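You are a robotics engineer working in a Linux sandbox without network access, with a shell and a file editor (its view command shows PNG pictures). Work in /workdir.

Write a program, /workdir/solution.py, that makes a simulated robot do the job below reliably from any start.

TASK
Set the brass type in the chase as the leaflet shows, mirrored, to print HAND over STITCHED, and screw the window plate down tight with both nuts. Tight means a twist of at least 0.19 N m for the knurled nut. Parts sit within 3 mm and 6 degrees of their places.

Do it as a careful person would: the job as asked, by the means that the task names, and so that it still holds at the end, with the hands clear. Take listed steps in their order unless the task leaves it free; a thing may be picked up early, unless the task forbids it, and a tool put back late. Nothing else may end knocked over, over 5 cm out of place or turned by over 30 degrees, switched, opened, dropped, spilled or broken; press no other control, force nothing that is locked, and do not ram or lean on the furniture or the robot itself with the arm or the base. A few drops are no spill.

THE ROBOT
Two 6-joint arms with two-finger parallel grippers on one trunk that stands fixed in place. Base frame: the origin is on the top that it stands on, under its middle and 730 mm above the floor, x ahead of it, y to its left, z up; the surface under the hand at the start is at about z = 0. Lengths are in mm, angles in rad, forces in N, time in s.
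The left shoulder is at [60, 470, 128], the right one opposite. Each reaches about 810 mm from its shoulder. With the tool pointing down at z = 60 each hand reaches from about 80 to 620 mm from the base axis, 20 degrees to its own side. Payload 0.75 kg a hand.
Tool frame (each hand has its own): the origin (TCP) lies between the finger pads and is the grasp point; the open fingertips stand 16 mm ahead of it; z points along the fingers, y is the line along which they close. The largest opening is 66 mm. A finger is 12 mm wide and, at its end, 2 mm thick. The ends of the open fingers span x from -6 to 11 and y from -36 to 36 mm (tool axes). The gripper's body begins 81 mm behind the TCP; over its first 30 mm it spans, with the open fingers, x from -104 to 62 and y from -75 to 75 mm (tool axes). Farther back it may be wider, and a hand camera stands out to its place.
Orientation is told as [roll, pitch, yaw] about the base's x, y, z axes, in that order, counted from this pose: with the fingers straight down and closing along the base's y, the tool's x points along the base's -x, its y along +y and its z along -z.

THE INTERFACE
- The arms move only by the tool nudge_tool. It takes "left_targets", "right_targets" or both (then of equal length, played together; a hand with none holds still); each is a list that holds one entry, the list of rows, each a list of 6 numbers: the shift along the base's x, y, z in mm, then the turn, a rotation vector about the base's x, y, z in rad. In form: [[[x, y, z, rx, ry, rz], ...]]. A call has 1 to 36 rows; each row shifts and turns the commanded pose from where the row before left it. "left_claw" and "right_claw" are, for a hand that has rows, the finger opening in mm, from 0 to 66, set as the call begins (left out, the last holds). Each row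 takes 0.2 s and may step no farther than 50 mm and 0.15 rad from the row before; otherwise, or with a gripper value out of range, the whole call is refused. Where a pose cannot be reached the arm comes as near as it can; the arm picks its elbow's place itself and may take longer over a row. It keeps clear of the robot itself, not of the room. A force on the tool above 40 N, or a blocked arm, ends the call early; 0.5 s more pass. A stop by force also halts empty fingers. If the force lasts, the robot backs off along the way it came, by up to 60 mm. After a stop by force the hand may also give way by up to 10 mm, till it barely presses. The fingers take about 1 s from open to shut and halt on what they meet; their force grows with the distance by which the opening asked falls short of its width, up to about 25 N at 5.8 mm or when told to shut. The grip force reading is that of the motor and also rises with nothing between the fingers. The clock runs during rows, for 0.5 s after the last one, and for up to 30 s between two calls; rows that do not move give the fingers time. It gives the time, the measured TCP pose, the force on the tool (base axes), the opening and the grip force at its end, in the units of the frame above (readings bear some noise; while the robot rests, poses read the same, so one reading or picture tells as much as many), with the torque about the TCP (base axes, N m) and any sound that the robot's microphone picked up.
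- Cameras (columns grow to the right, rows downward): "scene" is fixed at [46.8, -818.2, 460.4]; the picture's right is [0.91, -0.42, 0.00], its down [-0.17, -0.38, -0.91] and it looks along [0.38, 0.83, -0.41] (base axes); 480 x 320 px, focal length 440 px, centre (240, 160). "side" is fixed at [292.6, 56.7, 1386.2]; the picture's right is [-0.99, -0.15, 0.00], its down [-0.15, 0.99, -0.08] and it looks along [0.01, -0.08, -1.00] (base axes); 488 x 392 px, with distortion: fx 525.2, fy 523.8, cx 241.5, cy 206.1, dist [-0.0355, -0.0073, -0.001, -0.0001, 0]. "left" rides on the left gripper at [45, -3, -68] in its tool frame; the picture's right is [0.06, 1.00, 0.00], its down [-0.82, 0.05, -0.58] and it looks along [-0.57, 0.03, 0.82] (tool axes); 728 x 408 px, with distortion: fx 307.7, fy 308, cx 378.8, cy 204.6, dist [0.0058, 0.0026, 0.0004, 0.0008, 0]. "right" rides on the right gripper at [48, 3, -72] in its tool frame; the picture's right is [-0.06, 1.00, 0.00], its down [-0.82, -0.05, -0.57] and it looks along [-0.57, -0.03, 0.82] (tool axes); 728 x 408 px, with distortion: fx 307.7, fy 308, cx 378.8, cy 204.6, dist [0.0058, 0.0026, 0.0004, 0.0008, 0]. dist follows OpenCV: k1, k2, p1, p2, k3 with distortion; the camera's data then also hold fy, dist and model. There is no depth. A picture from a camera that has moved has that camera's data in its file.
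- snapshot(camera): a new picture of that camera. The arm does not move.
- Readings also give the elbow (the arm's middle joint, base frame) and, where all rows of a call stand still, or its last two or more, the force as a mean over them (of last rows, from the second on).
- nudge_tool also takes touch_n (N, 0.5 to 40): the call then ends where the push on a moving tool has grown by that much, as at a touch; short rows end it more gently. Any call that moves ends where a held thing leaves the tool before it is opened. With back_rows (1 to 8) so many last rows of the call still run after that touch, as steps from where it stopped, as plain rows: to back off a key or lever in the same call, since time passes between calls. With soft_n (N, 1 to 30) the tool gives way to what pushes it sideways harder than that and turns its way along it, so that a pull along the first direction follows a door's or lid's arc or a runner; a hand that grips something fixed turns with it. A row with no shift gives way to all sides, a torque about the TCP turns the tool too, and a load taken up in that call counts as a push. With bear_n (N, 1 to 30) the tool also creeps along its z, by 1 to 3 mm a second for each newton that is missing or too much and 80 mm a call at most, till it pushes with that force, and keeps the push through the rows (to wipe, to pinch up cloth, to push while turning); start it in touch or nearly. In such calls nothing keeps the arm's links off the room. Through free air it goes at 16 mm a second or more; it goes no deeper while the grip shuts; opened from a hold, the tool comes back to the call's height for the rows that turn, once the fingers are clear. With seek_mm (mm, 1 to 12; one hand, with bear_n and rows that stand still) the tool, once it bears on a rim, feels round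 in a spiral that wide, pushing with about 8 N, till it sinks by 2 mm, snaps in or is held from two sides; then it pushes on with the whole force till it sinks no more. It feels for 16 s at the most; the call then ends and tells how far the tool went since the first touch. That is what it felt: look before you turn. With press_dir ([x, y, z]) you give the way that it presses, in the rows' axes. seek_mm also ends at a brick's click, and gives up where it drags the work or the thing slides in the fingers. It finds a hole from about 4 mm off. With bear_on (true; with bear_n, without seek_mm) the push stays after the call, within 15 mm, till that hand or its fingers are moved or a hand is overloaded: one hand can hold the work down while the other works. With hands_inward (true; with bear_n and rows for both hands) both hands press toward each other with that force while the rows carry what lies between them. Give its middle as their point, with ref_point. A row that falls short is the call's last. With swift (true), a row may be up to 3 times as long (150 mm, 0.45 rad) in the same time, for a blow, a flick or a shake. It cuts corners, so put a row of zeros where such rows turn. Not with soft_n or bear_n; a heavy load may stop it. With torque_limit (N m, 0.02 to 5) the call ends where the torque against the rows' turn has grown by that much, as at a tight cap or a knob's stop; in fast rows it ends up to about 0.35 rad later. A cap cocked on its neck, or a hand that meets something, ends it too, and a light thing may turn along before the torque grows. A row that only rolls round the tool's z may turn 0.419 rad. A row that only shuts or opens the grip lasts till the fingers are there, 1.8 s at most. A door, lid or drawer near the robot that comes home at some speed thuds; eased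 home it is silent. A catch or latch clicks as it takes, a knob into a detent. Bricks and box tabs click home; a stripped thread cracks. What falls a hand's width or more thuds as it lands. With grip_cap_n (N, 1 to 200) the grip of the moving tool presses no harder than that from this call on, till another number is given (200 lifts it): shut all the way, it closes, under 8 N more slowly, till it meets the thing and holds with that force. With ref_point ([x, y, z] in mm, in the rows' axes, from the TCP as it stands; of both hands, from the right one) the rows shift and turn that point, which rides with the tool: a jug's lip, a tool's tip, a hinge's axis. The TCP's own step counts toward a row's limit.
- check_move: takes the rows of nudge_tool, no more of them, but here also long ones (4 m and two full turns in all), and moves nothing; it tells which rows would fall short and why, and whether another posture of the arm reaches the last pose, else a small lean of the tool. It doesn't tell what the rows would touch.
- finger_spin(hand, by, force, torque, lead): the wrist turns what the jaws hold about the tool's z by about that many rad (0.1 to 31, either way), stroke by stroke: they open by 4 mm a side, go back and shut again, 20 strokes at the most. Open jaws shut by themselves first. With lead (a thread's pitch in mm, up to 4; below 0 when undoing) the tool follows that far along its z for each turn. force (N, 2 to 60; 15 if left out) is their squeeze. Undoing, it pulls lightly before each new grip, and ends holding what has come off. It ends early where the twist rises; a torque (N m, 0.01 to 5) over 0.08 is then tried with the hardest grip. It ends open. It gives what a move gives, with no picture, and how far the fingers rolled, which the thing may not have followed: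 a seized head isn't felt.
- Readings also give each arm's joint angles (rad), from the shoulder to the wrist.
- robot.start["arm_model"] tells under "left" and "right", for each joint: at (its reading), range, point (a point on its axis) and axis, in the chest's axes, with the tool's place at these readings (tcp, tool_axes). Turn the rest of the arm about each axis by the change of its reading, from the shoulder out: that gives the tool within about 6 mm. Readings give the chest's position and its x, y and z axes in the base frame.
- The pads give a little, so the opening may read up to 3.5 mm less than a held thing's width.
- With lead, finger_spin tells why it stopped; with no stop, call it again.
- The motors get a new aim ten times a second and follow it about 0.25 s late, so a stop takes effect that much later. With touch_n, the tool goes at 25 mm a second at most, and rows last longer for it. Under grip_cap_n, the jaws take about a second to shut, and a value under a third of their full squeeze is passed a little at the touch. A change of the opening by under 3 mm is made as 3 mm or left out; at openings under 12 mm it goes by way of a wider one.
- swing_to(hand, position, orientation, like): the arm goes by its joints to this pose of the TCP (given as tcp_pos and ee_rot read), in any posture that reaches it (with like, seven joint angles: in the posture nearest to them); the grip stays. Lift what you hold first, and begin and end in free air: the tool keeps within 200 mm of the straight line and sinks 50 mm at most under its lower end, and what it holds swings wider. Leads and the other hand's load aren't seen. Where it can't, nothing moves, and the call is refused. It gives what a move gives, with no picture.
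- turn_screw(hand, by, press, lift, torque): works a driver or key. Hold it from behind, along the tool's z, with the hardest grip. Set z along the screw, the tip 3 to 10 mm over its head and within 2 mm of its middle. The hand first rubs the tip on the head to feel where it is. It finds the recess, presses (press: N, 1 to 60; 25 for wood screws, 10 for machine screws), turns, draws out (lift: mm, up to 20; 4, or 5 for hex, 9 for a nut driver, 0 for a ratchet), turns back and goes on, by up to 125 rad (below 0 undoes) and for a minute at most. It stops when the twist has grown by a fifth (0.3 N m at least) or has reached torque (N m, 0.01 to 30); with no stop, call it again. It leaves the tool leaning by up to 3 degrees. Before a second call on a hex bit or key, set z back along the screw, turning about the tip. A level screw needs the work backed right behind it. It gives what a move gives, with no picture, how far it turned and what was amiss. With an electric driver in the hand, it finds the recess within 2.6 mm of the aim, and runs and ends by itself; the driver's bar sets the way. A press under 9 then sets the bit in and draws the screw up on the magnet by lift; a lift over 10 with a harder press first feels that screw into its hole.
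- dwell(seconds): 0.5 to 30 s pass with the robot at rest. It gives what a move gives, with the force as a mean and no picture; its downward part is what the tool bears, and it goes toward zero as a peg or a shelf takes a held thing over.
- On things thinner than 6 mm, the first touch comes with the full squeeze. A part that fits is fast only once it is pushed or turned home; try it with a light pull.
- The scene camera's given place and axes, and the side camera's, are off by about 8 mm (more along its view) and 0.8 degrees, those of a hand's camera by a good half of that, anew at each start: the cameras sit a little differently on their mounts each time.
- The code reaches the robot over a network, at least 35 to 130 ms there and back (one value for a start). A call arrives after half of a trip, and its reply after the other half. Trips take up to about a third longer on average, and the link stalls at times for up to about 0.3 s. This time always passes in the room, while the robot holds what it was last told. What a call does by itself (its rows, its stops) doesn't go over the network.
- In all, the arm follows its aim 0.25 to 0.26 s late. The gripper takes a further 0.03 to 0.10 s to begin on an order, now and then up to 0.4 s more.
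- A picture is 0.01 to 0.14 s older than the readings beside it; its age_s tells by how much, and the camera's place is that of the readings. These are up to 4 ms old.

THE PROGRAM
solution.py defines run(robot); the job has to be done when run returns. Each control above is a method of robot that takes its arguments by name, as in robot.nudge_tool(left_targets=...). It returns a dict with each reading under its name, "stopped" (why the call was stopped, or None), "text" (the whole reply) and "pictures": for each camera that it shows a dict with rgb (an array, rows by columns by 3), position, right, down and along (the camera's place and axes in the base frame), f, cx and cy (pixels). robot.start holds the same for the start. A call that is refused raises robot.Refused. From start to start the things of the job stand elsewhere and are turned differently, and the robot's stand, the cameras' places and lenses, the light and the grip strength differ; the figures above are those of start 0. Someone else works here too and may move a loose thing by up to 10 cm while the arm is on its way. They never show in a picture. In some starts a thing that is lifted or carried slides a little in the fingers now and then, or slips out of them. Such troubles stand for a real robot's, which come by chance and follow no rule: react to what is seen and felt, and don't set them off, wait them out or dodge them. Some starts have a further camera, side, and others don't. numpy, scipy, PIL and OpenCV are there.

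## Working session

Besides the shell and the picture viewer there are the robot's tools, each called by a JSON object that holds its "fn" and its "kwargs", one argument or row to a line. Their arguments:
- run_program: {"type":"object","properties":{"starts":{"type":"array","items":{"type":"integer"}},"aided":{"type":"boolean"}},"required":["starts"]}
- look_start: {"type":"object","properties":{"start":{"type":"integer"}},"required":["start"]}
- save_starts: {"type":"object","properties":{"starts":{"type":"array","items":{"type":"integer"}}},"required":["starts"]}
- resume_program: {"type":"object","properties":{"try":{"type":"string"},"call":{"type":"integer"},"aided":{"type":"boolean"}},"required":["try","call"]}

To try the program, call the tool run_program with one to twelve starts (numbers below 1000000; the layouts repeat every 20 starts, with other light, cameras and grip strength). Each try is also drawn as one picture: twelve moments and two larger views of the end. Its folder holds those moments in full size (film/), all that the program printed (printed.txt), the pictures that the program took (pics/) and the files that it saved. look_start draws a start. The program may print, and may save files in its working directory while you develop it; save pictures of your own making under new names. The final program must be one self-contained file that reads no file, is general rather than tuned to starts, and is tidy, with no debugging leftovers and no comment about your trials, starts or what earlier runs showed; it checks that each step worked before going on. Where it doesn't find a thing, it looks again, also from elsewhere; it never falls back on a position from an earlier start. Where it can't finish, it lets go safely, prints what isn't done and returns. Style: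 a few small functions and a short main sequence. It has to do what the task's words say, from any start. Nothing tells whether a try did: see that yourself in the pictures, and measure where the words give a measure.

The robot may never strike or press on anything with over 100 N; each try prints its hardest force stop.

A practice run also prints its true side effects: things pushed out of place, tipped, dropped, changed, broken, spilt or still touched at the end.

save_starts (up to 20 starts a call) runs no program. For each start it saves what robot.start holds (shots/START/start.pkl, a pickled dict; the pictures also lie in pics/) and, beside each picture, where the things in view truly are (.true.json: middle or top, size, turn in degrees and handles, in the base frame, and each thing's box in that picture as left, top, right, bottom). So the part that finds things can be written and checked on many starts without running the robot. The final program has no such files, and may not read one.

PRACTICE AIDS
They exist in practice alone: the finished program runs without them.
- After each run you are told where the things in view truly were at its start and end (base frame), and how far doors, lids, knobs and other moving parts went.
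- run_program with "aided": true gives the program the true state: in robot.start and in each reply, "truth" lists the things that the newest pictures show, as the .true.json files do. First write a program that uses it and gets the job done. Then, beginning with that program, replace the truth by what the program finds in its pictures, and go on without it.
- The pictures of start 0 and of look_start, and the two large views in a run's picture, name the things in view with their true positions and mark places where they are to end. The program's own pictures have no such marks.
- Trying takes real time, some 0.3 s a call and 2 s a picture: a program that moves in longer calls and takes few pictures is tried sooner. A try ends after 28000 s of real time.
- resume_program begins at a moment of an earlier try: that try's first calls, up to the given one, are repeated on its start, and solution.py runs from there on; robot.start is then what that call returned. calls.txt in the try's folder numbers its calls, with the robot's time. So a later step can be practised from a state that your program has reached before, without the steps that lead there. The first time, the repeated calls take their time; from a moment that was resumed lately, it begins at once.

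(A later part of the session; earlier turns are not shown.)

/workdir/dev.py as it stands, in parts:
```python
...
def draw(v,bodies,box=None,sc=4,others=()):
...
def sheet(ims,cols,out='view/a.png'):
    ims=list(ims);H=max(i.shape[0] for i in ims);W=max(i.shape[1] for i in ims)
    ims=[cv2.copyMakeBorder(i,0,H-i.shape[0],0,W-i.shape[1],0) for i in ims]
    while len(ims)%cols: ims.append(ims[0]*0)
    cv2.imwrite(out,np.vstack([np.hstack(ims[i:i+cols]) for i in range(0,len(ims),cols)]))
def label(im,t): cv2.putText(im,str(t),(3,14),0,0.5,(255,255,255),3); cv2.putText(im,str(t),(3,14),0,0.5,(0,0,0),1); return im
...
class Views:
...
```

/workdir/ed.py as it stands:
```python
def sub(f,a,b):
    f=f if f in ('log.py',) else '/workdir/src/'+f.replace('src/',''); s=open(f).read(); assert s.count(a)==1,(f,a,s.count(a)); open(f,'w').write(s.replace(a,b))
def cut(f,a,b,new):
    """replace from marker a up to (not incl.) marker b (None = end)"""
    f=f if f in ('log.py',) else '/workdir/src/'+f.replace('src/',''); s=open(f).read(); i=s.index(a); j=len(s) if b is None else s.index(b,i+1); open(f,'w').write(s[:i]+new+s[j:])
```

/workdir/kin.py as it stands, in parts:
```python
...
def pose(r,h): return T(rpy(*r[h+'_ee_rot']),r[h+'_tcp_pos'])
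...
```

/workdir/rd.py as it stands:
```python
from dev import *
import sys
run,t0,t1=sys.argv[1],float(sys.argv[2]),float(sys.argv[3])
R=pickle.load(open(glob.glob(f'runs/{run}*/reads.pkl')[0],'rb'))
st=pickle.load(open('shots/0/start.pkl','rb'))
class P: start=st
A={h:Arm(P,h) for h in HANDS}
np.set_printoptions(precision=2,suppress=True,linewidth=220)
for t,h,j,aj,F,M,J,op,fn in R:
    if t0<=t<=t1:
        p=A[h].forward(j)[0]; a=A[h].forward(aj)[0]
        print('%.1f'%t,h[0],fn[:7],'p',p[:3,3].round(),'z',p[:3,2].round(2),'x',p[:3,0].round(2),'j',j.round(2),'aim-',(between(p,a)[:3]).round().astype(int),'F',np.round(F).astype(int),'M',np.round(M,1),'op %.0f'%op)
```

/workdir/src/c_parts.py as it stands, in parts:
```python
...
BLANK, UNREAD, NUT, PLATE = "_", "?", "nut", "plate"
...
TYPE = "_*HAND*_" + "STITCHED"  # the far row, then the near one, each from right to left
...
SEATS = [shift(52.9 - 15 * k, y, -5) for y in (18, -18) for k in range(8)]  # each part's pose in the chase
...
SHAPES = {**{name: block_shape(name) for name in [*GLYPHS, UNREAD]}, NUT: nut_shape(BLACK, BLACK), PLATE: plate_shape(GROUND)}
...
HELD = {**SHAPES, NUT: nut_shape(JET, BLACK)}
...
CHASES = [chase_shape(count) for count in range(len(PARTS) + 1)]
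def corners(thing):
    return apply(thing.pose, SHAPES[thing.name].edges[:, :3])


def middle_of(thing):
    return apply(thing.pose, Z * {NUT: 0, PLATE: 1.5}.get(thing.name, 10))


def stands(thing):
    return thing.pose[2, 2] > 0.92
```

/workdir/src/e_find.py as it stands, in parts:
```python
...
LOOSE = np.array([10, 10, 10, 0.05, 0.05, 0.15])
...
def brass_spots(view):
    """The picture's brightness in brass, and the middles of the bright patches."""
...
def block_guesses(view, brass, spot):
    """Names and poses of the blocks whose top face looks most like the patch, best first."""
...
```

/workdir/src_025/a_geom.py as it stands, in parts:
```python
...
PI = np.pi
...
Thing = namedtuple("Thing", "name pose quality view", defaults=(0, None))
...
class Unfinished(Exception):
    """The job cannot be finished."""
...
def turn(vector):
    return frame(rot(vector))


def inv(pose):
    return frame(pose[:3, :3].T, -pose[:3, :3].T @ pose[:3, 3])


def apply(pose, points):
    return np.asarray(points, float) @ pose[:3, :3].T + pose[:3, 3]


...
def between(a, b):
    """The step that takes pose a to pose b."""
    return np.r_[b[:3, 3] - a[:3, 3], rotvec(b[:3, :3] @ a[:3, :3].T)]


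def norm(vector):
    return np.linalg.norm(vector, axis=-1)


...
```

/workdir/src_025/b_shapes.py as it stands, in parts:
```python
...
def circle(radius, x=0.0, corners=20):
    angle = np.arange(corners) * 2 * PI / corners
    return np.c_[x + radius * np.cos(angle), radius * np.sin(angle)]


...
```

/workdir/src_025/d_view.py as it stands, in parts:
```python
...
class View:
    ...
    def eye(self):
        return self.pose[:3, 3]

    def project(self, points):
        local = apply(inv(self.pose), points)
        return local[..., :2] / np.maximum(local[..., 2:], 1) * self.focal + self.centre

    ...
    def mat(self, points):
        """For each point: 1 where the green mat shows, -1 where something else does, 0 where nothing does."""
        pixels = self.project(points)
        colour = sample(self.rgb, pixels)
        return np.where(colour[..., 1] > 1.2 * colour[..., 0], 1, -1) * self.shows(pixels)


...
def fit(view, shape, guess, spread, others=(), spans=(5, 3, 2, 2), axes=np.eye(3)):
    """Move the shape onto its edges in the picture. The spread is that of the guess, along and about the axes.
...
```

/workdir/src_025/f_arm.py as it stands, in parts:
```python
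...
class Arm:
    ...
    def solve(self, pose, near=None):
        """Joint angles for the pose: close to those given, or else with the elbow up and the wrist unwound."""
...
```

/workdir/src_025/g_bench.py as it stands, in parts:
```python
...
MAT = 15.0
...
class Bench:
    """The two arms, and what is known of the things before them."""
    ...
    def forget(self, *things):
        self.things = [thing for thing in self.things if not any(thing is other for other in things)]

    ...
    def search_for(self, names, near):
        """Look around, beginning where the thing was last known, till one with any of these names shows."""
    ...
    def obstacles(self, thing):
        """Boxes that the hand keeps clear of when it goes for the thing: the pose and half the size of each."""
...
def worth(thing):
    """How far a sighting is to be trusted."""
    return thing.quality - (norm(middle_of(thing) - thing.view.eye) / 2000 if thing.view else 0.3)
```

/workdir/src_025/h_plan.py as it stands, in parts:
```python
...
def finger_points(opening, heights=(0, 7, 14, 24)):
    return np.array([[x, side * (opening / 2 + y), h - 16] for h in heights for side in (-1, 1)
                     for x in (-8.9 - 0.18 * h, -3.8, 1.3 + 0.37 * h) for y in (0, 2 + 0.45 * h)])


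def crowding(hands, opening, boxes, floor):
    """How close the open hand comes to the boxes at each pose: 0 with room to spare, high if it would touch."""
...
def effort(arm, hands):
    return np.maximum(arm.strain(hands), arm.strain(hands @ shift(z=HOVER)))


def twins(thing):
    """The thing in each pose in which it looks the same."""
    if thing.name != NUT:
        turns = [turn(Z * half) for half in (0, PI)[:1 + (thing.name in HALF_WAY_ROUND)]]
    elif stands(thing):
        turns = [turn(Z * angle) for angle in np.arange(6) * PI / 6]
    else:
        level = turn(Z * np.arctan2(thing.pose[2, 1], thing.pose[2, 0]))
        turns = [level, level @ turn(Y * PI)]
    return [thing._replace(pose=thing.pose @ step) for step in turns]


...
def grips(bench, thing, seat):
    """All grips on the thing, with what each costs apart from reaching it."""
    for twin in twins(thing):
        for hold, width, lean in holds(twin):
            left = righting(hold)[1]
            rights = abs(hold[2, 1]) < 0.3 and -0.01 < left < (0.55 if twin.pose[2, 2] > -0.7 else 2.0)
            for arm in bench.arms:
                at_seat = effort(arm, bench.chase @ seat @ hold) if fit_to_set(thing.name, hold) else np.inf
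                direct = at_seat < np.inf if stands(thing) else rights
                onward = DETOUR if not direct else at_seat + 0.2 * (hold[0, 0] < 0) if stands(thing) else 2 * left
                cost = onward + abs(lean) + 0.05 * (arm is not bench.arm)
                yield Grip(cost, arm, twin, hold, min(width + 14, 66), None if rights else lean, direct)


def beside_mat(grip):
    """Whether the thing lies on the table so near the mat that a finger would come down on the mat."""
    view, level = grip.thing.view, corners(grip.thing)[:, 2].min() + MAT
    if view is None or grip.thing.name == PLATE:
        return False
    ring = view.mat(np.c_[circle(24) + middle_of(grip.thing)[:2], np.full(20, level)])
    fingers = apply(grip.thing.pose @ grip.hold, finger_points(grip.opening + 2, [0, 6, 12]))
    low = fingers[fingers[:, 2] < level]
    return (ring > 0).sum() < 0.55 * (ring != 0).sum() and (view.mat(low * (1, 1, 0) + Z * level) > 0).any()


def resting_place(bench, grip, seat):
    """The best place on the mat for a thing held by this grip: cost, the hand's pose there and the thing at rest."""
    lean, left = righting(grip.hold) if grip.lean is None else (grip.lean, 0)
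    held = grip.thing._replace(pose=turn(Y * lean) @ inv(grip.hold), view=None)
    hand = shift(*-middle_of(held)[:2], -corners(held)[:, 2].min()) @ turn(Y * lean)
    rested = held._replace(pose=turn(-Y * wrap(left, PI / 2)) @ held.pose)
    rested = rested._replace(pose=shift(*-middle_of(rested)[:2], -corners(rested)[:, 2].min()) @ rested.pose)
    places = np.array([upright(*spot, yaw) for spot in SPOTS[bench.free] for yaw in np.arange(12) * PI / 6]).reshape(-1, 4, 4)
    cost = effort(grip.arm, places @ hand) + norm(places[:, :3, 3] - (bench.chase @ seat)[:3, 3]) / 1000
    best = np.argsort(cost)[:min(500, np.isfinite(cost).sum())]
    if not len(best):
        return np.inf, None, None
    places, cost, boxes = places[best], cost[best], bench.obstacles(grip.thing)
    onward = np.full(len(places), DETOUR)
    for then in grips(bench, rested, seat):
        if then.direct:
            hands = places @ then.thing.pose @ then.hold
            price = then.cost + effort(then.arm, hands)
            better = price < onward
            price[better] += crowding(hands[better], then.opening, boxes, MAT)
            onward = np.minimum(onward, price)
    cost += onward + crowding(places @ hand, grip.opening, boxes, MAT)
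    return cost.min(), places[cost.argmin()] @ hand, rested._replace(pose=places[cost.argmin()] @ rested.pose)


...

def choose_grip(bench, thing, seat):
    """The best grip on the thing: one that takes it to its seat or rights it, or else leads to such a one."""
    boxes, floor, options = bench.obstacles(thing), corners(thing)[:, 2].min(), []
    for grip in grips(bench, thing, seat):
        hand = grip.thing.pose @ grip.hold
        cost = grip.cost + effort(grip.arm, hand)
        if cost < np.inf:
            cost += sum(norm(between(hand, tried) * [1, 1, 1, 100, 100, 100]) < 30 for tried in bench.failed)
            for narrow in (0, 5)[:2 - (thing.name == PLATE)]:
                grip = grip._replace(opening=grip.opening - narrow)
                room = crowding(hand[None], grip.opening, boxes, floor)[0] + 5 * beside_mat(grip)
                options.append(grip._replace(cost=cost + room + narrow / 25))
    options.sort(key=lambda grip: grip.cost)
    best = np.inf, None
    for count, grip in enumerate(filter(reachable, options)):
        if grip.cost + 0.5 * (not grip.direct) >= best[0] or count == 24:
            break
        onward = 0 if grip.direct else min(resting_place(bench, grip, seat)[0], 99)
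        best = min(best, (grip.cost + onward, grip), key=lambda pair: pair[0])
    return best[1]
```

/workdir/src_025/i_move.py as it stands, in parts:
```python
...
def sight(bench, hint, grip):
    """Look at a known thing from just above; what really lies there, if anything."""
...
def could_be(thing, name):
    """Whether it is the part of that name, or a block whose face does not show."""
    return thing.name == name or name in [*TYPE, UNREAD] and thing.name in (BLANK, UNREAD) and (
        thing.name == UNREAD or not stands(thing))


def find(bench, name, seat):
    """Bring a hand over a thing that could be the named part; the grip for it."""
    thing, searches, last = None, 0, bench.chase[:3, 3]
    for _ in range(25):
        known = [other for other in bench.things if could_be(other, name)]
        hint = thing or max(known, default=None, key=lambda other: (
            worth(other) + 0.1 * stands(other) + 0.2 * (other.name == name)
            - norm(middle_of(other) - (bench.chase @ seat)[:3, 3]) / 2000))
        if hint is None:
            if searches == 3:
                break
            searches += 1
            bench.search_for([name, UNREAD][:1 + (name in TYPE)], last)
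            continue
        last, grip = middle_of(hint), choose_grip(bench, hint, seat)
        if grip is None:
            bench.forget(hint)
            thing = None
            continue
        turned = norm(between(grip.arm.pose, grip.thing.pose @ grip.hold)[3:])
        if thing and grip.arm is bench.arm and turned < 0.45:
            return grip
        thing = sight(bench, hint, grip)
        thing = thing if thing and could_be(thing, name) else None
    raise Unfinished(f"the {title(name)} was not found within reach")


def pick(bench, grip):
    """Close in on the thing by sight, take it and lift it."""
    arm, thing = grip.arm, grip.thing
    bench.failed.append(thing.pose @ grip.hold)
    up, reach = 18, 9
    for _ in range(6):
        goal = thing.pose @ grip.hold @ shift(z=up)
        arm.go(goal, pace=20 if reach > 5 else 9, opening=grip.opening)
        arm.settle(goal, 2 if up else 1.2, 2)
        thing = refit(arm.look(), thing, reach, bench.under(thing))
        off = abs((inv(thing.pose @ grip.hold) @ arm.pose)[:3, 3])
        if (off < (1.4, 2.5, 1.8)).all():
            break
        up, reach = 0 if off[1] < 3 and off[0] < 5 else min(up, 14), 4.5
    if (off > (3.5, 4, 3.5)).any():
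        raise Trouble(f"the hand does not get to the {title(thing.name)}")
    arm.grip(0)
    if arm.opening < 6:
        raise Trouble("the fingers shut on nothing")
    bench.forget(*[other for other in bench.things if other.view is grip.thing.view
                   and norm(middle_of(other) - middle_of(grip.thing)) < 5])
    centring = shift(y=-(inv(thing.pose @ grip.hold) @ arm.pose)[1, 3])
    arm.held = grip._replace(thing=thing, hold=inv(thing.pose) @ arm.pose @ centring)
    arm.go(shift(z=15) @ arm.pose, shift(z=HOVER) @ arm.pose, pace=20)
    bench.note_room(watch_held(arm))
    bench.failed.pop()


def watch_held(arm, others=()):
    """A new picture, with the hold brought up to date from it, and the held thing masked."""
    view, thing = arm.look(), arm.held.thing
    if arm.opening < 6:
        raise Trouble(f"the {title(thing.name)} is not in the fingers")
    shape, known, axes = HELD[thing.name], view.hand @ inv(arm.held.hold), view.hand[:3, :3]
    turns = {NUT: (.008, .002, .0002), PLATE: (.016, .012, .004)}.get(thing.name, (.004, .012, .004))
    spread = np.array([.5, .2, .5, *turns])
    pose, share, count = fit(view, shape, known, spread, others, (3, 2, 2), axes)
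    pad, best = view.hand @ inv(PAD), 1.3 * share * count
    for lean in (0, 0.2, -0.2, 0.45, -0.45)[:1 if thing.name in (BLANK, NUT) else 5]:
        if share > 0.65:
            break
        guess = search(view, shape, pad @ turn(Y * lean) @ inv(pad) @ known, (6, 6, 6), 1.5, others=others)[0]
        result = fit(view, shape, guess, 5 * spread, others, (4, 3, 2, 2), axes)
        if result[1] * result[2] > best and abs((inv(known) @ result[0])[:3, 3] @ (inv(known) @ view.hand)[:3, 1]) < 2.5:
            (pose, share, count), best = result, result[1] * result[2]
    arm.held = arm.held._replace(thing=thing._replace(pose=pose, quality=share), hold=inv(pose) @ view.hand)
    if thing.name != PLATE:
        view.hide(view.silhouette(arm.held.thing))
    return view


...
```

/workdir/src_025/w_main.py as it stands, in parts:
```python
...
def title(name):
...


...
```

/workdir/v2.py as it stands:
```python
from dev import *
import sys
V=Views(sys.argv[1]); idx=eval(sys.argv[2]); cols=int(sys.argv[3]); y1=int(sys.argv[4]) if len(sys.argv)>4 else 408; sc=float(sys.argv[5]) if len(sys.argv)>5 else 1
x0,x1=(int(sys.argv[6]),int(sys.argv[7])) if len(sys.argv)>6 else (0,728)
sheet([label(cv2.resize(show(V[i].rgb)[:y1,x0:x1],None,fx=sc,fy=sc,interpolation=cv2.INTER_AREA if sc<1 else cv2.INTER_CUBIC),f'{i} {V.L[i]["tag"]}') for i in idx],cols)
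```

```bash
cd /workdir && python3 v2.py 026_start2 "[231,232,233,161,162,163,164,165,166]" 3 408 0.6; python3 rd.py 026_start2 606 628
```

```text
617.5 l push p [199. 417.  87.] z [0.   0.06 1.  ] x [ 0.98 -0.19  0.01] j [ 0.29 -0.64  2.61  0.06  1.15  0.07] aim- [ 1  3 -4] F [0 1 3] M [ 0.1  0.1 -0. ] op 50
627.0 l push p [235. 411.  77.] z [ 0.52 -0.09  0.85] x [ 0.83 -0.16 -0.53] j [ 0.27 -0.03  2.25  0.05  1.47  0.05] aim- [ 1  2 -2] F [1 0 3] M [-0.   0.1  0. ] op 50
```

View /workdir/view/a.png

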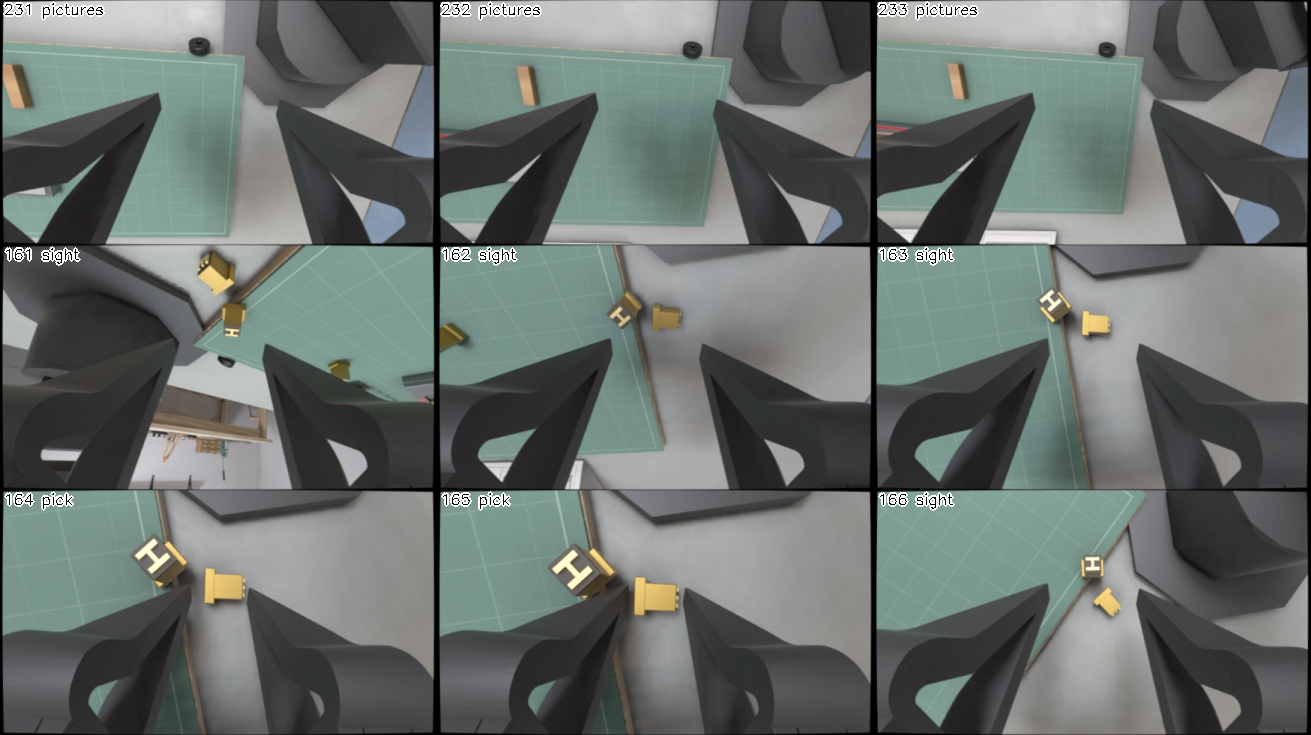

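```bash
cd /workdir && cat > h1.py <<'EOF'
from dev import *
import sys
V=Views(sys.argv[1]); idx=eval(sys.argv[2]); ims=[]
for i in idx:
    v=V[i]; nxt=V.L[i+1]['held'] or V.L[i]['held']; name,hold=nxt
    p=v.hand@inv(hold); c=v.project(apply(v.hand,[0,0,-15])).astype(int)
    box=(c[0]-70,c[1]-75,c[0]+70,c[1]+55)
    ims.append(label(draw(v,[(HELD[name],p)],box,2.4 if 0 else 2,others=[(CHASES[V.L[i]['count']],V.L[i+1]['chase'])]),f'{i}'))
sheet(ims,int(sys.argv[3]))
EOF
sed -i 's/2.4 if 0 else 2/3/' h1.py; python3 h1.py 026_start2 "[86,87,88,89,90,91,92,93,111]" 3
```

```text
(no output)
```

View /workdir/view/a.png

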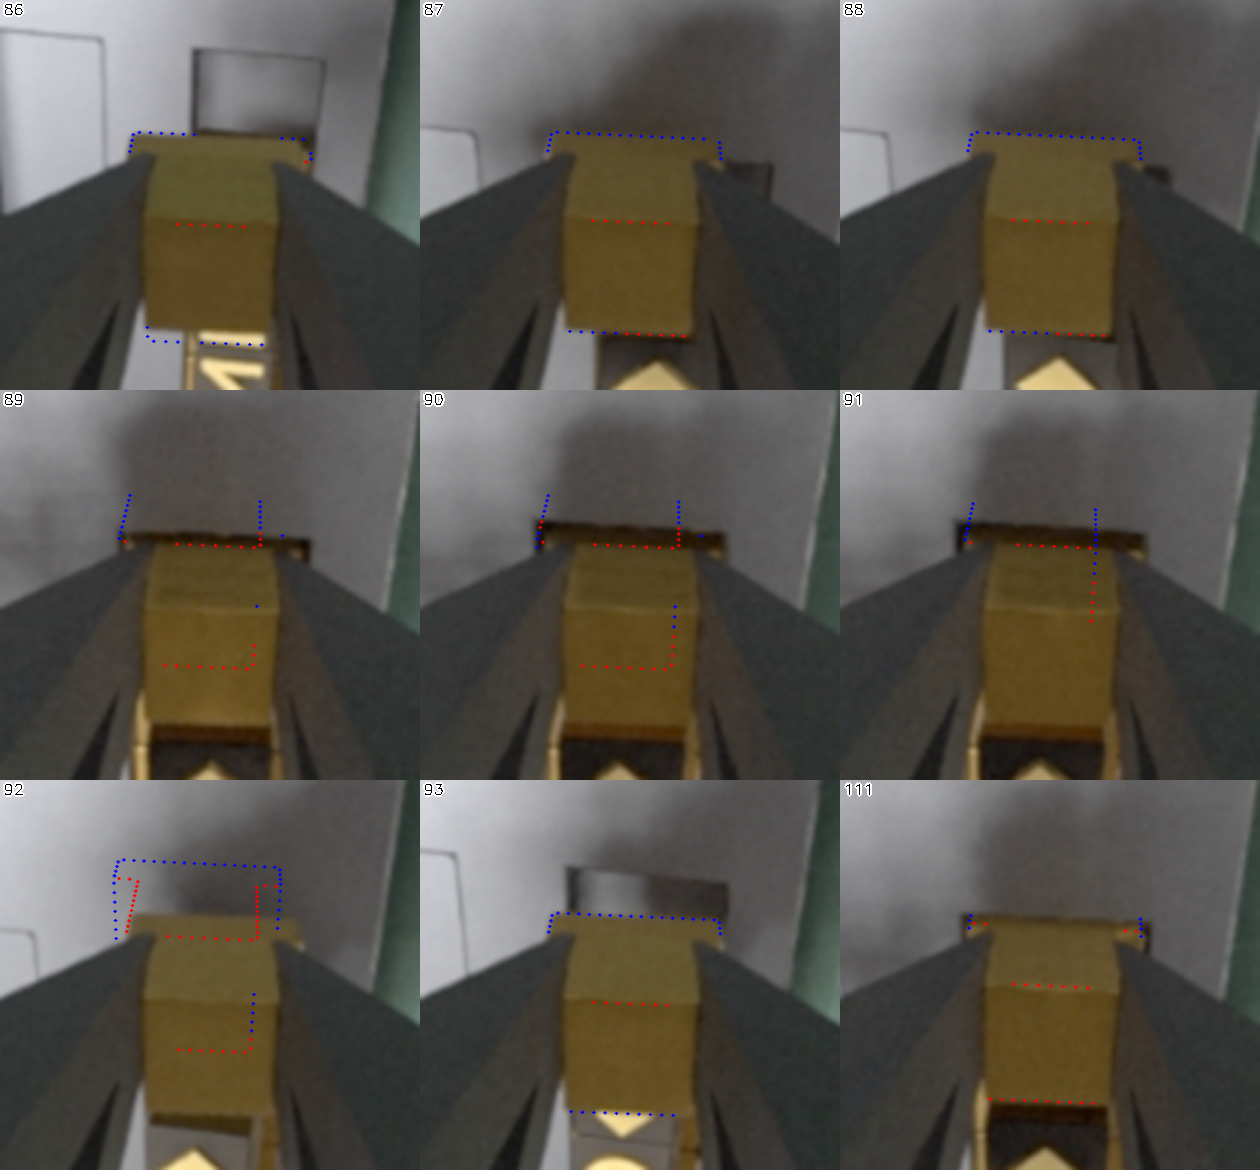

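```bash
cd /workdir && cat p1.py; cat > p2.py <<'EOF'
from dev import *
import sys
run,idx=sys.argv[1],int(sys.argv[2])
st=pickle.load(open(glob.glob(f'runs/{run}*/states.pkl')[0],'rb'))[idx]
class P:
    start=pickle.load(open('shots/0/start.pkl','rb'))
b=Bench(P); b.chase,b.count,b.free,b.green=st['chase'],st['count'],st['free'],st['green']; b.things=[Thing(*t) for t in st['things']]
for t in b.things:
    if t.name!=NUT: continue
    print(t.name,middle_of(t),t.pose[:3,2])
    seat=SEATS[17]; boxes=b.obstacles(t); floor=corners(t)[:,2].min()
    for g in grips(b,t,seat):
        hand=g.thing.pose@g.hold; e=effort(g.arm,hand)
        if g.arm.side*middle_of(t)[1]>0: print(' ',g.arm.hand,'cost %.2f eff %.2f crowd %.2f'%(g.cost,e,crowding(hand[None],g.opening,boxes,floor)[0]),g.direct,g.lean,'op',g.opening,'x',hand[:3,0],'z',hand[:3,2],'j',g.arm.solve(hand))
EOF
python3 p2.py 026_start2 17
```

```text
from dev import *
import types,sys
def fake(s):
    st=pickle.load(open(f'shots/{s}/start.pkl','rb')); robot=types.SimpleNamespace(start=st,check_move=lambda **k:dict(text='every row is in reach')); b=Bench(robot)
    T={}
    import json
    for f in glob.glob(f'shots/{s}/pics/*.true.json'):
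        for t in json.load(open(f))['things']: T[(t['name'],*t['centre'])]=t
    for t in T.values():
        P=upright(*t['centre'][:2],t['foot_top_z'][0],np.radians(t['yaw']))
        if 'chase' in t['name']: b.chase=shift(z=15)@P
        elif 'block' in t['name']:
            if t['tilt']: P=P@shift(-10,0,7.2)@turn(Y*PI/2)
            b.things.append(Thing(UNREAD if t['tilt'] else tname(t['name']),P,1))
    c=b.chase[:3,3] if s!=16 else np.array([350,50,30]); b.things.append(Thing(PLATE,upright(c[0]-100,c[1],29,-PI/2)))
    free=(SPOTS[:,0]>c[0]-140+38)&(SPOTS[:,0]<c[0]+190-38)&(abs(SPOTS[:,1]-c[1])<310)
    for pose,size in b.obstacles(Thing(NUT,shift(5000))): free&=norm(np.maximum(abs(apply(inv(pose),SPOTS+Z*10))-size,0)[:,:2])>38
    b.free=free; b.arm=b.arms[0]; return b
if __name__=='__main__':
  for s in eval(sys.argv[1]):
    b=fake(s); out=[]; t0=time.time()
    for i,name in enumerate(TYPE):
        c=[t for t in b.things if t.name==name] or [t for t in b.things if t.name==UNREAD]
        if not c: out.append(name+':none'); b.count+=1; continue
        t=c[0]; txt=name+':'
        for k in range(4):
            g=choose_grip(b,t,SEATS[i]); b.forget(t)
            if g is None: txt+='NOGRIP'; break
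            b.arm=g.arm; txt+='%s%d(%.1f)'%(g.arm.hand[0],np.degrees(np.arcsin(-g.hold[2,0])) if stands(t) else 99,g.cost)
            if g.direct and stands(t): break
            c,h,t=resting_place(b,g,SEATS[i])
            if t is None: txt+='NOROOM'; break
            if stands(t): t=t._replace(name=name)
            b.things.append(t)
        out.append(txt); b.count+=1
    print(s,b.chase[:2,3],'%.0fs'%(time.time()-t0),' '.join(out))
nut [ 82.4  334.08   7.38] [-0.82  0.03  0.58]
  left cost 3.05 eff 0.33 crowd 6.79 False 0.0 op 40 x [ 1.   -0.03  0.  ] z [0. 0. 1.] j [ 1.38 -0.46  2.79  0.    0.82  1.35]
  left cost 3.22 eff 0.28 crowd 6.34 False 0.17453292519943295 op 40 x [ 0.98 -0.03 -0.17] z [ 0.17 -0.01  0.98] j [ 1.14 -0.39  2.76  0.21  0.87  0.97]
  left cost 3.22 eff 0.37 crowd 7.36 False -0.17453292519943295 op 40 x [ 0.98 -0.03  0.17] z [-0.17  0.01  0.98] j [ 1.65 -0.47  2.8  -0.24  0.83  1.78]
  left cost 3.40 eff 0.23 crowd 2.76 False 0.3490658503988659 op 40 x [ 0.94 -0.03 -0.34] z [ 0.34 -0.01  0.94] j [ 0.96 -0.28  2.71  0.34  0.95  0.69]
  left cost 3.40 eff 0.39 crowd 7.92 False -0.3490658503988659 op 40 x [ 0.94 -0.03  0.34] z [-0.34  0.01  0.94] j [ 1.9  -0.4   2.8  -0.43  0.9   2.17]
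  left cost 3.61 eff 0.16 crowd 0.00 False 0.5585053606381855 op 40 x [ 0.85 -0.03 -0.53] z [ 0.53 -0.02  0.85] j [ 0.8  -0.11  2.65  0.43  1.06  0.46]
  left cost 0.61 eff 0.40 crowd 8.55 True None op 40 x [ 0.85 -0.03  0.53] z [-0.53  0.02  0.85] j [ 2.15 -0.24  2.77 -0.57  1.    2.52]
  left cost 0.64 eff 0.35 crowd 6.99 True None op 40 x [-1.    0.03 -0.  ] z [0. 0. 1.] j [ 1.43 -0.47  2.79 -0.    0.82 -1.74]
  left cost 0.46 eff 0.34 crowd 7.56 True None op 40 x [-0.98  0.03 -0.17] z [-0.17  0.01  0.98] j [ 1.7  -0.46  2.8  -0.24  0.83 -1.31]
  left cost 1.16 eff 0.36 crowd 6.53 True None op 40 x [-0.98  0.03  0.17] z [ 0.17 -0.01  0.98] j [ 1.19 -0.41  2.76  0.21  0.87 -2.13]
  left cost 0.40 eff 0.32 crowd 8.11 True None op 40 x [-0.94  0.03 -0.34] z [-0.34  0.01  0.94] j [ 1.95 -0.38  2.79 -0.43  0.89 -0.93]
  left cost 3.40 eff 0.34 crowd 6.08 False -0.3490658503988659 op 40 x [-0.94  0.03  0.34] z [ 0.34 -0.01  0.94] j [ 0.99 -0.3   2.72  0.35  0.96 -2.42]
  left cost 0.61 eff 0.28 crowd 8.72 True None op 40 x [-0.85  0.03 -0.53] z [-0.53  0.02  0.85] j [ 2.18 -0.21  2.77 -0.56  0.99 -0.59]
  left cost 3.61 eff 0.31 crowd 0.00 False -0.5585053606381855 op 40 x [-0.85  0.03  0.53] z [ 0.53 -0.02  0.85] j [ 0.82 -0.13  2.66  0.44  1.07 -2.66]
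  left cost 3.05 eff 0.33 crowd 6.79 False 0.0 op 40 x [ 1.   -0.03  0.  ] z [0. 0. 1.] j [ 1.38 -0.46  2.79  0.    0.82  1.35]
  left cost 3.22 eff 0.28 crowd 6.34 False 0.17453292519943295 op 40 x [ 0.98 -0.03 -0.17] z [ 0.17 -0.01  0.98] j [ 1.14 -0.39  2.76  0.21  0.87  0.97]
  left cost 3.22 eff 0.37 crowd 7.36 False -0.17453292519943295 op 40 x [ 0.98 -0.03  0.17] z [-0.17  0.01  0.98] j [ 1.65 -0.47  2.8  -0.24  0.83  1.78]
  left cost 3.40 eff 0.23 crowd 2.76 False 0.3490658503988659 op 40 x [ 0.94 -0.03 -0.34] z [ 0.34 -0.01  0.94] j [ 0.96 -0.28  2.71  0.34  0.95  0.69]
  left cost 3.40 eff 0.39 crowd 7.92 False -0.3490658503988659 op 40 x [ 0.94 -0.03  0.34] z [-0.34  0.01  0.94] j [ 1.9  -0.4   2.8  -0.43  0.9   2.17]
  left cost 3.61 eff 0.16 crowd 0.00 False 0.5585053606381855 op 40 x [ 0.85 -0.03 -0.53] z [ 0.53 -0.02  0.85] j [ 0.8  -0.11  2.65  0.43  1.06  0.46]
  left cost 3.61 eff 0.40 crowd 8.55 False -0.5585053606381855 op 40 x [ 0.85 -0.03  0.53] z [-0.53  0.02  0.85] j [ 2.15 -0.24  2.77 -0.57  1.    2.52]
  left cost 3.05 eff 0.35 crowd 6.99 False 0.0 op 40 x [-1.    0.03 -0.  ] z [0. 0. 1.] j [ 1.43 -0.47  2.79 -0.    0.82 -1.74]
  left cost 3.22 eff 0.34 crowd 7.56 False 0.17453292519943295 op 40 x [-0.98  0.03 -0.17] z [-0.17  0.01  0.98] j [ 1.7  -0.46  2.8  -0.24  0.83 -1.31]
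  left cost 3.22 eff 0.36 crowd 6.53 False -0.17453292519943295 op 40 x [-0.98  0.03  0.17] z [ 0.17 -0.01  0.98] j [ 1.19 -0.41  2.76  0.21  0.87 -2.13]
  left cost 3.40 eff 0.32 crowd 8.11 False 0.3490658503988659 op 40 x [-0.94  0.03 -0.34] z [-0.34  0.01  0.94] j [ 1.95 -0.38  2.79 -0.43  0.89 -0.93]
  left cost 3.40 eff 0.34 crowd 6.08 False -0.3490658503988659 op 40 x [-0.94  0.03  0.34] z [ 0.34 -0.01  0.94] j [ 0.99 -0.3   2.72  0.35  0.96 -2.42]
  left cost 3.61 eff 0.28 crowd 8.72 False 0.5585053606381855 op 40 x [-0.85  0.03 -0.53] z [-0.53  0.02  0.85] j [ 2.18 -0.21  2.77 -0.56  0.99 -0.59]
  left cost 3.61 eff 0.31 crowd 0.00 False -0.5585053606381855 op 40 x [-0.85  0.03  0.53] z [ 0.53 -0.02  0.85] j [ 0.82 -0.13  2.66  0.44  1.07 -2.66]
nut [ 125.95 -314.65   10.09] [-0.04 -1.    0.09]
  right cost 3.05 eff 0.19 crowd 0.00 False 0.0 op 40 x [0.04 1.   0.  ] z [-0.  0.  1.] j [ 1.18 -0.33  2.68 -0.    0.8  -0.35]
  right cost 3.22 eff 0.08 crowd 0.00 False 0.17453292519943295 op 40 x [ 0.04  0.98 -0.17] z [0.01 0.17 0.98] j [ 1.24 -0.2   2.58 -0.06  0.93 -0.25]
  right cost 3.22 eff 0.30 crowd 0.00 False -0.17453292519943295 op 40 x [0.04 0.98 0.17] z [-0.01 -0.17  0.98] j [ 1.09 -0.46  2.79  0.12  0.67 -0.54]
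  right cost 3.40 eff 0.00 crowd 0.00 False 0.3490658503988659 op 40 x [ 0.04  0.94 -0.34] z [0.01 0.34 0.94] j [ 1.28 -0.06  2.47 -0.1   1.07 -0.19]
  right cost 3.40 eff 0.41 crowd 6.67 False -0.3490658503988659 op 40 x [0.04 0.94 0.34] z [-0.01 -0.34  0.94] j [ 0.94 -0.58  2.89  0.36  0.57 -0.87]
  right cost 3.61 eff 0.00 crowd 0.00 False 0.5585053606381855 op 40 x [ 0.03  0.85 -0.53] z [0.02 0.53 0.85] j [ 1.32  0.1   2.36 -0.12  1.23 -0.14]
  right cost 3.61 eff inf crowd 12.00 False -0.5585053606381855 op 40 x [0.03 0.85 0.53] z [-0.02 -0.53  0.85] j [ 0.65 -0.65  3.01  0.84  0.58 -1.55]
  right cost 3.05 eff 0.36 crowd 12.00 False 0.0 op 40 x [-0.04 -1.   -0.  ] z [-0.  0.  1.] j [ 1.16 -0.36  2.7   0.    0.8   2.77]
  right cost 3.22 eff 0.44 crowd 12.00 False 0.17453292519943295 op 40 x [-0.04 -0.98 -0.17] z [-0.01 -0.17  0.98] j [ 1.06 -0.49  2.81  0.13  0.67  2.58]
  right cost 3.22 eff inf crowd 9.49 False -0.17453292519943295 op 40 x [-0.04 -0.98  0.17] z [0.01 0.17 0.98] j [ 1.23 -0.22  2.6  -0.06  0.94  2.88]
  right cost 1.35 eff inf crowd 12.00 True None op 40 x [-0.04 -0.94 -0.34] z [-0.01 -0.34  0.94] j [ 0.9  -0.6   2.91  0.38  0.58  2.22]
  right cost 3.40 eff inf crowd 0.00 False -0.3490658503988659 op 40 x [-0.04 -0.94  0.34] z [0.01 0.34 0.94] j [ 1.27 -0.09  2.49 -0.1   1.07  2.95]
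  right cost 1.14 eff inf crowd 12.00 True None op 40 x [-0.03 -0.85 -0.53] z [-0.02 -0.53  0.85] j [ 0.59 -0.65  3.03  0.86  0.6   1.51]
  right cost 3.61 eff inf crowd 0.00 False -0.5585053606381855 op 40 x [-0.03 -0.85  0.53] z [0.02 0.53 0.85] j [ 1.31  0.08  2.38 -0.12  1.24  2.99]
  right cost 3.05 eff 0.21 crowd 0.00 False 0.0 op 23 x [-1.    0.04 -0.  ] z [0.   0.09 1.  ] j [ 1.22 -0.28  2.64 -0.04  0.87 -1.85]
  right cost 3.22 eff 0.22 crowd 0.00 False 0.17453292519943295 op 23 x [-0.98  0.02 -0.17] z [-0.17  0.09  0.98] j [ 1.42 -0.3   2.67 -0.25  0.85 -1.52]
  right cost 3.22 eff 0.20 crowd 0.00 False -0.17453292519943295 op 23 x [-0.98  0.05  0.17] z [0.18 0.08 0.98] j [ 1.05 -0.23  2.6   0.14  0.93 -2.14]
  right cost 3.40 eff 0.22 crowd 0.00 False 0.3490658503988659 op 23 x [-0.94  0.01 -0.34] z [-0.34  0.1   0.94] j [ 1.62 -0.26  2.69 -0.45  0.88 -1.18]
  right cost 3.40 eff 0.17 crowd 0.00 False -0.3490658503988659 op 23 x [-0.94  0.07  0.34] z [0.35 0.07 0.94] j [ 0.9  -0.14  2.55  0.27  1.02 -2.36]
  right cost 3.61 eff 0.21 crowd 0.00 False 0.5585053606381855 op 23 x [-0.85 -0.01 -0.53] z [-0.53  0.1   0.84] j [ 1.84 -0.16  2.7  -0.63  0.97 -0.83]
  right cost 3.61 eff 0.13 crowd 0.00 False -0.5585053606381855 op 23 x [-0.85  0.08  0.53] z [0.53 0.05 0.84] j [ 0.76 -0.    2.49  0.37  1.14 -2.55]
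  right cost 3.05 eff 0.17 crowd 0.00 False 0.0 op 23 x [ 1.   -0.04  0.  ] z [0.   0.09 1.  ] j [ 1.19 -0.27  2.63 -0.04  0.87  1.25]
  right cost 3.22 eff 0.12 crowd 0.00 False 0.17453292519943295 op 23 x [ 0.98 -0.05 -0.17] z [0.18 0.08 0.98] j [ 1.02 -0.21  2.59  0.14  0.93  0.97]
  right cost 3.22 eff 0.22 crowd 0.00 False -0.17453292519943295 op 23 x [ 0.98 -0.02  0.17] z [-0.17  0.09  0.98] j [ 1.38 -0.3   2.67 -0.25  0.85  1.58]
  right cost 3.40 eff 0.06 crowd 0.00 False 0.3490658503988659 op 23 x [ 0.94 -0.07 -0.34] z [0.35 0.07 0.94] j [ 0.87 -0.12  2.54  0.26  1.02  0.76]
  right cost 3.40 eff 0.27 crowd 0.00 False -0.3490658503988659 op 23 x [ 0.94 -0.01  0.34] z [-0.34  0.1   0.94] j [ 1.58 -0.27  2.69 -0.45  0.88  1.92]
  right cost 3.61 eff 0.01 crowd 0.00 False 0.5585053606381855 op 23 x [ 0.85 -0.08 -0.53] z [0.53 0.05 0.84] j [0.74 0.02 2.48 0.36 1.14 0.57]
  right cost 3.61 eff 0.30 crowd 0.00 False -0.5585053606381855 op 23 x [0.85 0.01 0.53] z [-0.53  0.1   0.84] j [ 1.81 -0.18  2.7  -0.63  0.98  2.28]
  right cost 3.05 eff 0.19 crowd 0.00 False 0.0 op 40 x [0.04 1.   0.  ] z [-0.  0.  1.] j [ 1.18 -0.33  2.68 -0.    0.8  -0.35]
  right cost 3.22 eff 0.08 crowd 0.00 False 0.17453292519943295 op 40 x [ 0.04  0.98 -0.17] z [0.01 0.17 0.98] j [ 1.24 -0.2   2.58 -0.06  0.93 -0.25]
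  right cost 3.22 eff 0.30 crowd 0.00 False -0.17453292519943295 op 40 x [0.04 0.98 0.17] z [-0.01 -0.17  0.98] j [ 1.09 -0.46  2.79  0.12  0.67 -0.54]
  right cost 3.40 eff 0.00 crowd 0.00 False 0.3490658503988659 op 40 x [ 0.04  0.94 -0.34] z [0.01 0.34 0.94] j [ 1.28 -0.06  2.47 -0.1   1.07 -0.19]
  right cost 3.40 eff 0.41 crowd 6.67 False -0.3490658503988659 op 40 x [0.04 0.94 0.34] z [-0.01 -0.34  0.94] j [ 0.94 -0.58  2.89  0.36  0.57 -0.87]
  right cost 1.49 eff 0.00 crowd 0.00 True None op 40 x [ 0.03  0.85 -0.53] z [0.02 0.53 0.85] j [ 1.32  0.1   2.36 -0.12  1.23 -0.14]
  right cost 3.61 eff inf crowd 12.00 False -0.5585053606381855 op 40 x [0.03 0.85 0.53] z [-0.02 -0.53  0.85] j [ 0.65 -0.65  3.01  0.84  0.58 -1.55]
  right cost 3.05 eff 0.36 crowd 12.00 False 0.0 op 40 x [-0.04 -1.   -0.  ] z [-0.  0.  1.] j [ 1.16 -0.36  2.7   0.    0.8   2.77]
  right cost 3.22 eff 0.44 crowd 12.00 False 0.17453292519943295 op 40 x [-0.04 -0.98 -0.17] z [-0.01 -0.17  0.98] j [ 1.06 -0.49  2.81  0.13  0.67  2.58]
  right cost 3.22 eff inf crowd 9.49 False -0.17453292519943295 op 40 x [-0.04 -0.98  0.17] z [0.01 0.17 0.98] j [ 1.23 -0.22  2.6  -0.06  0.94  2.88]
  right cost 3.40 eff inf crowd 12.00 False 0.3490658503988659 op 40 x [-0.04 -0.94 -0.34] z [-0.01 -0.34  0.94] j [ 0.9  -0.6   2.91  0.38  0.58  2.22]
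  right cost 3.40 eff inf crowd 0.00 False -0.3490658503988659 op 40 x [-0.04 -0.94  0.34] z [0.01 0.34 0.94] j [ 1.27 -0.09  2.49 -0.1   1.07  2.95]
  right cost 3.61 eff inf crowd 12.00 False 0.5585053606381855 op 40 x [-0.03 -0.85 -0.53] z [-0.02 -0.53  0.85] j [ 0.59 -0.65  3.03  0.86  0.6   1.51]
  right cost 3.61 eff inf crowd 0.00 False -0.5585053606381855 op 40 x [-0.03 -0.85  0.53] z [0.02 0.53 0.85] j [ 1.31  0.08  2.38 -0.12  1.24  2.99]
  right cost 3.05 eff 0.17 crowd 0.00 False 0.0 op 23 x [ 1.   -0.04  0.  ] z [0.   0.09 1.  ] j [ 1.19 -0.27  2.63 -0.04  0.87  1.25]
  right cost 3.22 eff 0.12 crowd 0.00 False 0.17453292519943295 op 23 x [ 0.98 -0.05 -0.17] z [0.18 0.08 0.98] j [ 1.02 -0.21  2.59  0.14  0.93  0.97]
  right cost 3.22 eff 0.22 crowd 0.00 False -0.17453292519943295 op 23 x [ 0.98 -0.02  0.17] z [-0.17  0.09  0.98] j [ 1.38 -0.3   2.67 -0.25  0.85  1.58]
  right cost 3.40 eff 0.06 crowd 0.00 False 0.3490658503988659 op 23 x [ 0.94 -0.07 -0.34] z [0.35 0.07 0.94] j [ 0.87 -0.12  2.54  0.26  1.02  0.76]
  right cost 3.40 eff 0.27 crowd 0.00 False -0.3490658503988659 op 23 x [ 0.94 -0.01  0.34] z [-0.34  0.1   0.94] j [ 1.58 -0.27  2.69 -0.45  0.88  1.92]
  right cost 3.61 eff 0.01 crowd 0.00 False 0.5585053606381855 op 23 x [ 0.85 -0.08 -0.53] z [0.53 0.05 0.84] j [0.74 0.02 2.48 0.36 1.14 0.57]
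  right cost 3.61 eff 0.30 crowd 0.00 False -0.5585053606381855 op 23 x [0.85 0.01 0.53] z [-0.53  0.1   0.84] j [ 1.81 -0.18  2.7  -0.63  0.98  2.28]
  right cost 3.05 eff 0.21 crowd 0.00 False 0.0 op 23 x [-1.    0.04 -0.  ] z [0.   0.09 1.  ] j [ 1.22 -0.28  2.64 -0.04  0.87 -1.85]
  right cost 3.22 eff 0.22 crowd 0.00 False 0.17453292519943295 op 23 x [-0.98  0.02 -0.17] z [-0.17  0.09  0.98] j [ 1.42 -0.3   2.67 -0.25  0.85 -1.52]
  right cost 3.22 eff 0.20 crowd 0.00 False -0.17453292519943295 op 23 x [-0.98  0.05  0.17] z [0.18 0.08 0.98] j [ 1.05 -0.23  2.6   0.14  0.93 -2.14]
  right cost 3.40 eff 0.22 crowd 0.00 False 0.3490658503988659 op 23 x [-0.94  0.01 -0.34] z [-0.34  0.1   0.94] j [ 1.62 -0.26  2.69 -0.45  0.88 -1.18]
  right cost 3.40 eff 0.17 crowd 0.00 False -0.3490658503988659 op 23 x [-0.94  0.07  0.34] z [0.35 0.07 0.94] j [ 0.9  -0.14  2.55  0.27  1.02 -2.36]
  right cost 3.61 eff 0.21 crowd 0.00 False 0.5585053606381855 op 23 x [-0.85 -0.01 -0.53] z [-0.53  0.1   0.84] j [ 1.84 -0.16  2.7  -0.63  0.97 -0.83]
  right cost 3.61 eff 0.13 crowd 0.00 False -0.5585053606381855 op 23 x [-0.85  0.08  0.53] z [0.53 0.05 0.84] j [ 0.76 -0.    2.49  0.37  1.14 -2.55]
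```

```bash
cd /workdir && cat > /tmp/e.py <<'EOF'
from ed import *
sub('h_plan.py','''        level = turn(Z * np.arctan2(thing.pose[2, 1], thing.pose[2, 0]))
        turns = [level, level @ turn(Y * PI)]
''','''        level = np.arctan2(thing.pose[2, 1], thing.pose[2, 0])
        turns = [turn(Z * (level + angle)) @ turn(Y * half) for angle in (0, -0.45, 0.45) for half in (0, PI)]
''')
sub('h_plan.py','''            rights = abs(hold[2, 1]) < 0.3 and -0.01 < left < (0.55 if twin.pose[2, 2] > -0.7 else 2.0)
''','''            tips = 1.0 if thing.name == NUT else 0.55 if twin.pose[2, 2] > -0.7 else 2.0
            rights = abs(hold[2, 1]) < 0.3 and -0.01 < left < tips
''')
sub('h_plan.py','''                cost = onward + abs(lean) + 0.05 * (arm is not bench.arm)
''','''                cost = onward + abs(lean) + abs((twin.pose @ hold)[2, 1]) + 0.05 * (arm is not bench.arm)
''')
cut('h_plan.py','def beside_mat','def resting_place','''def mat_crowding(grip):
    """How close a finger comes to the mat's edge, if the thing lies on the table beside it."""
    view, floor = grip.thing.view, corners(grip.thing)[:, 2].min()
    if view is None or grip.thing.name == PLATE or floor > 12:
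        return 0
    ring = view.mat(np.c_[circle(24) + middle_of(grip.thing)[:2], np.full(20, floor + MAT)])
    if (ring > 0).sum() > (0.55 if floor > 7 else 0.8) * (ring != 0).sum():
        return 0
    fingers = apply(grip.thing.pose @ grip.hold, finger_points(grip.opening, np.arange(0, 25, 3)))
    for gap, cost in ((0, 6), (1.5, 3), (3, 1.5), (4.5, 0.5)):
        low = fingers[fingers[:, 2] < floor + MAT + gap] * (1, 1, 0) + Z * (floor + MAT)
        if len(low) and (view.mat(low[:, None] + np.pad(circle(gap, corners=8), ((0, 0), (0, 1)))) > 0).any():
            return cost
    return 0


''')
cut('h_plan.py','def choose_grip',None,'''def poised(bench, grip):
    """Whether the hand in use is turned about as it is for this grip."""
    return grip.arm is bench.arm and norm(between(grip.arm.pose, grip.thing.pose @ grip.hold)[3:]) < 0.45


def choose_grip(bench, thing, seat, inertia=0.0):
    """The best grip on the thing: one that takes it to its seat or rights it, or else leads to such a one."""
    boxes, floor, options = bench.obstacles(thing), corners(thing)[:, 2].min(), {}
    for grip in grips(bench, thing, seat):
        hand = grip.thing.pose @ grip.hold
        cost = grip.cost + effort(grip.arm, hand) + inertia * (not poised(bench, grip))
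        if cost < np.inf:
            cost += 2 * sum(norm(between(hand, tried) * [1, 1, 1, 100, 100, 100]) < 30 for tried in bench.failed)
            for narrow in (0, 5)[:2 - (thing.name == PLATE)]:
                grip = grip._replace(opening=grip.opening - narrow)
                room = crowding(hand[None], grip.opening, boxes, floor)[0] + mat_crowding(grip)
                options.setdefault((grip.arm, *hand.round(2).flat), []).append(grip._replace(cost=cost + room + narrow / 25))
    options = sorted((min(same, key=lambda grip: grip.cost) for same in options.values()), key=lambda grip: grip.cost)
    best = np.inf, None
    for count, grip in enumerate(filter(reachable, options)):
        if grip.cost + 0.5 * (not grip.direct) >= best[0] or count == 16:
            break
        onward = 0 if grip.direct else min(resting_place(bench, grip, seat)[0], 99)
        best = min(best, (grip.cost + onward, grip), key=lambda pair: pair[0])
    return best[1]
''')
cut('i_move.py','def find(bench','def pick','''def close_in(bench, thing, name, seat):
    """Look at a known thing from where it is best taken; the grip for it, if it could be the named part."""
    for looks in range(6):
        grip = choose_grip(bench, thing, seat, 0.3 * looks ** 2)
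        if grip is None:
            return bench.forget(thing)
        if looks and poised(bench, grip):
            return grip
        thing = sight(bench, thing, grip)
        if not (thing and could_be(thing, name)):
            return None


def find(bench, name, seat):
    """Bring a hand over a thing that could be the named part, searching if none is known; the grip for it."""
    searches, last = 0, bench.chase[:3, 3]
    for _ in range(20):
        hint = max((thing for thing in bench.things if could_be(thing, name)), default=None, key=lambda thing: (
            worth(thing) + 0.1 * stands(thing) + 0.2 * (thing.name == name)
            - norm(middle_of(thing) - (bench.chase @ seat)[:3, 3]) / 2000))
        if hint:
            last, grip = middle_of(hint), close_in(bench, hint, name, seat)
            if grip:
                return grip
        elif searches < 3:
            searches += 1
            bench.search_for([name, UNREAD][:1 + (name in TYPE)], last)
    raise Unfinished(f"the {title(name)} was not found within reach")


''')
sub('i_move.py','''        if result[1] * result[2] > best and abs((inv(known) @ result[0])[:3, 3] @ (inv(known) @ view.hand)[:3, 1]) < 2.5:
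''','''        aside = abs(between(known, result[0])[:3] @ axes[:, 1])
        if result[1] > 0.5 and result[1] * result[2] > best and aside < 2.5:
''')
EOF
PYTHONPATH=. python3 /tmp/e.py && cat > /tmp/t.py <<'EOF'
from dev import *
V=Views('026_start2'); v=V[161]
brass,spots=brass_spots(v); print(spots, v.eye)
for s in spots:
    print(s,[(round(m,2),n,round(fit(v,SHAPES[n],p,LOOSE)[1],2)) for m,n,p in block_guesses(v,brass,s)])
c=np.array([185,388,40]); print(v.project(c), norm(c-v.eye)/(v.eye[2]-30))
EOF
PYTHONPATH=. python3 /tmp/t.py
```

```text
Traceback (most recent call last):
  File "/tmp/t.py", line 1, in <module>
    from dev import *
  File "/workdir/dev.py", line 2, in <module>
    for _f in sorted(glob.glob('/workdir/src/[a-w]_*.py')): exec(compile(open(_f).read(),_f,'exec'))
                                                            ~~~~^^^^^^^^^^^^^^^^^^^^^^^^^^^^^^^^^^^^
  File "/workdir/src/a_geom.py", line 4, in <module>
    import cv2
ModuleNotFoundError: No module named 'cv2'
```

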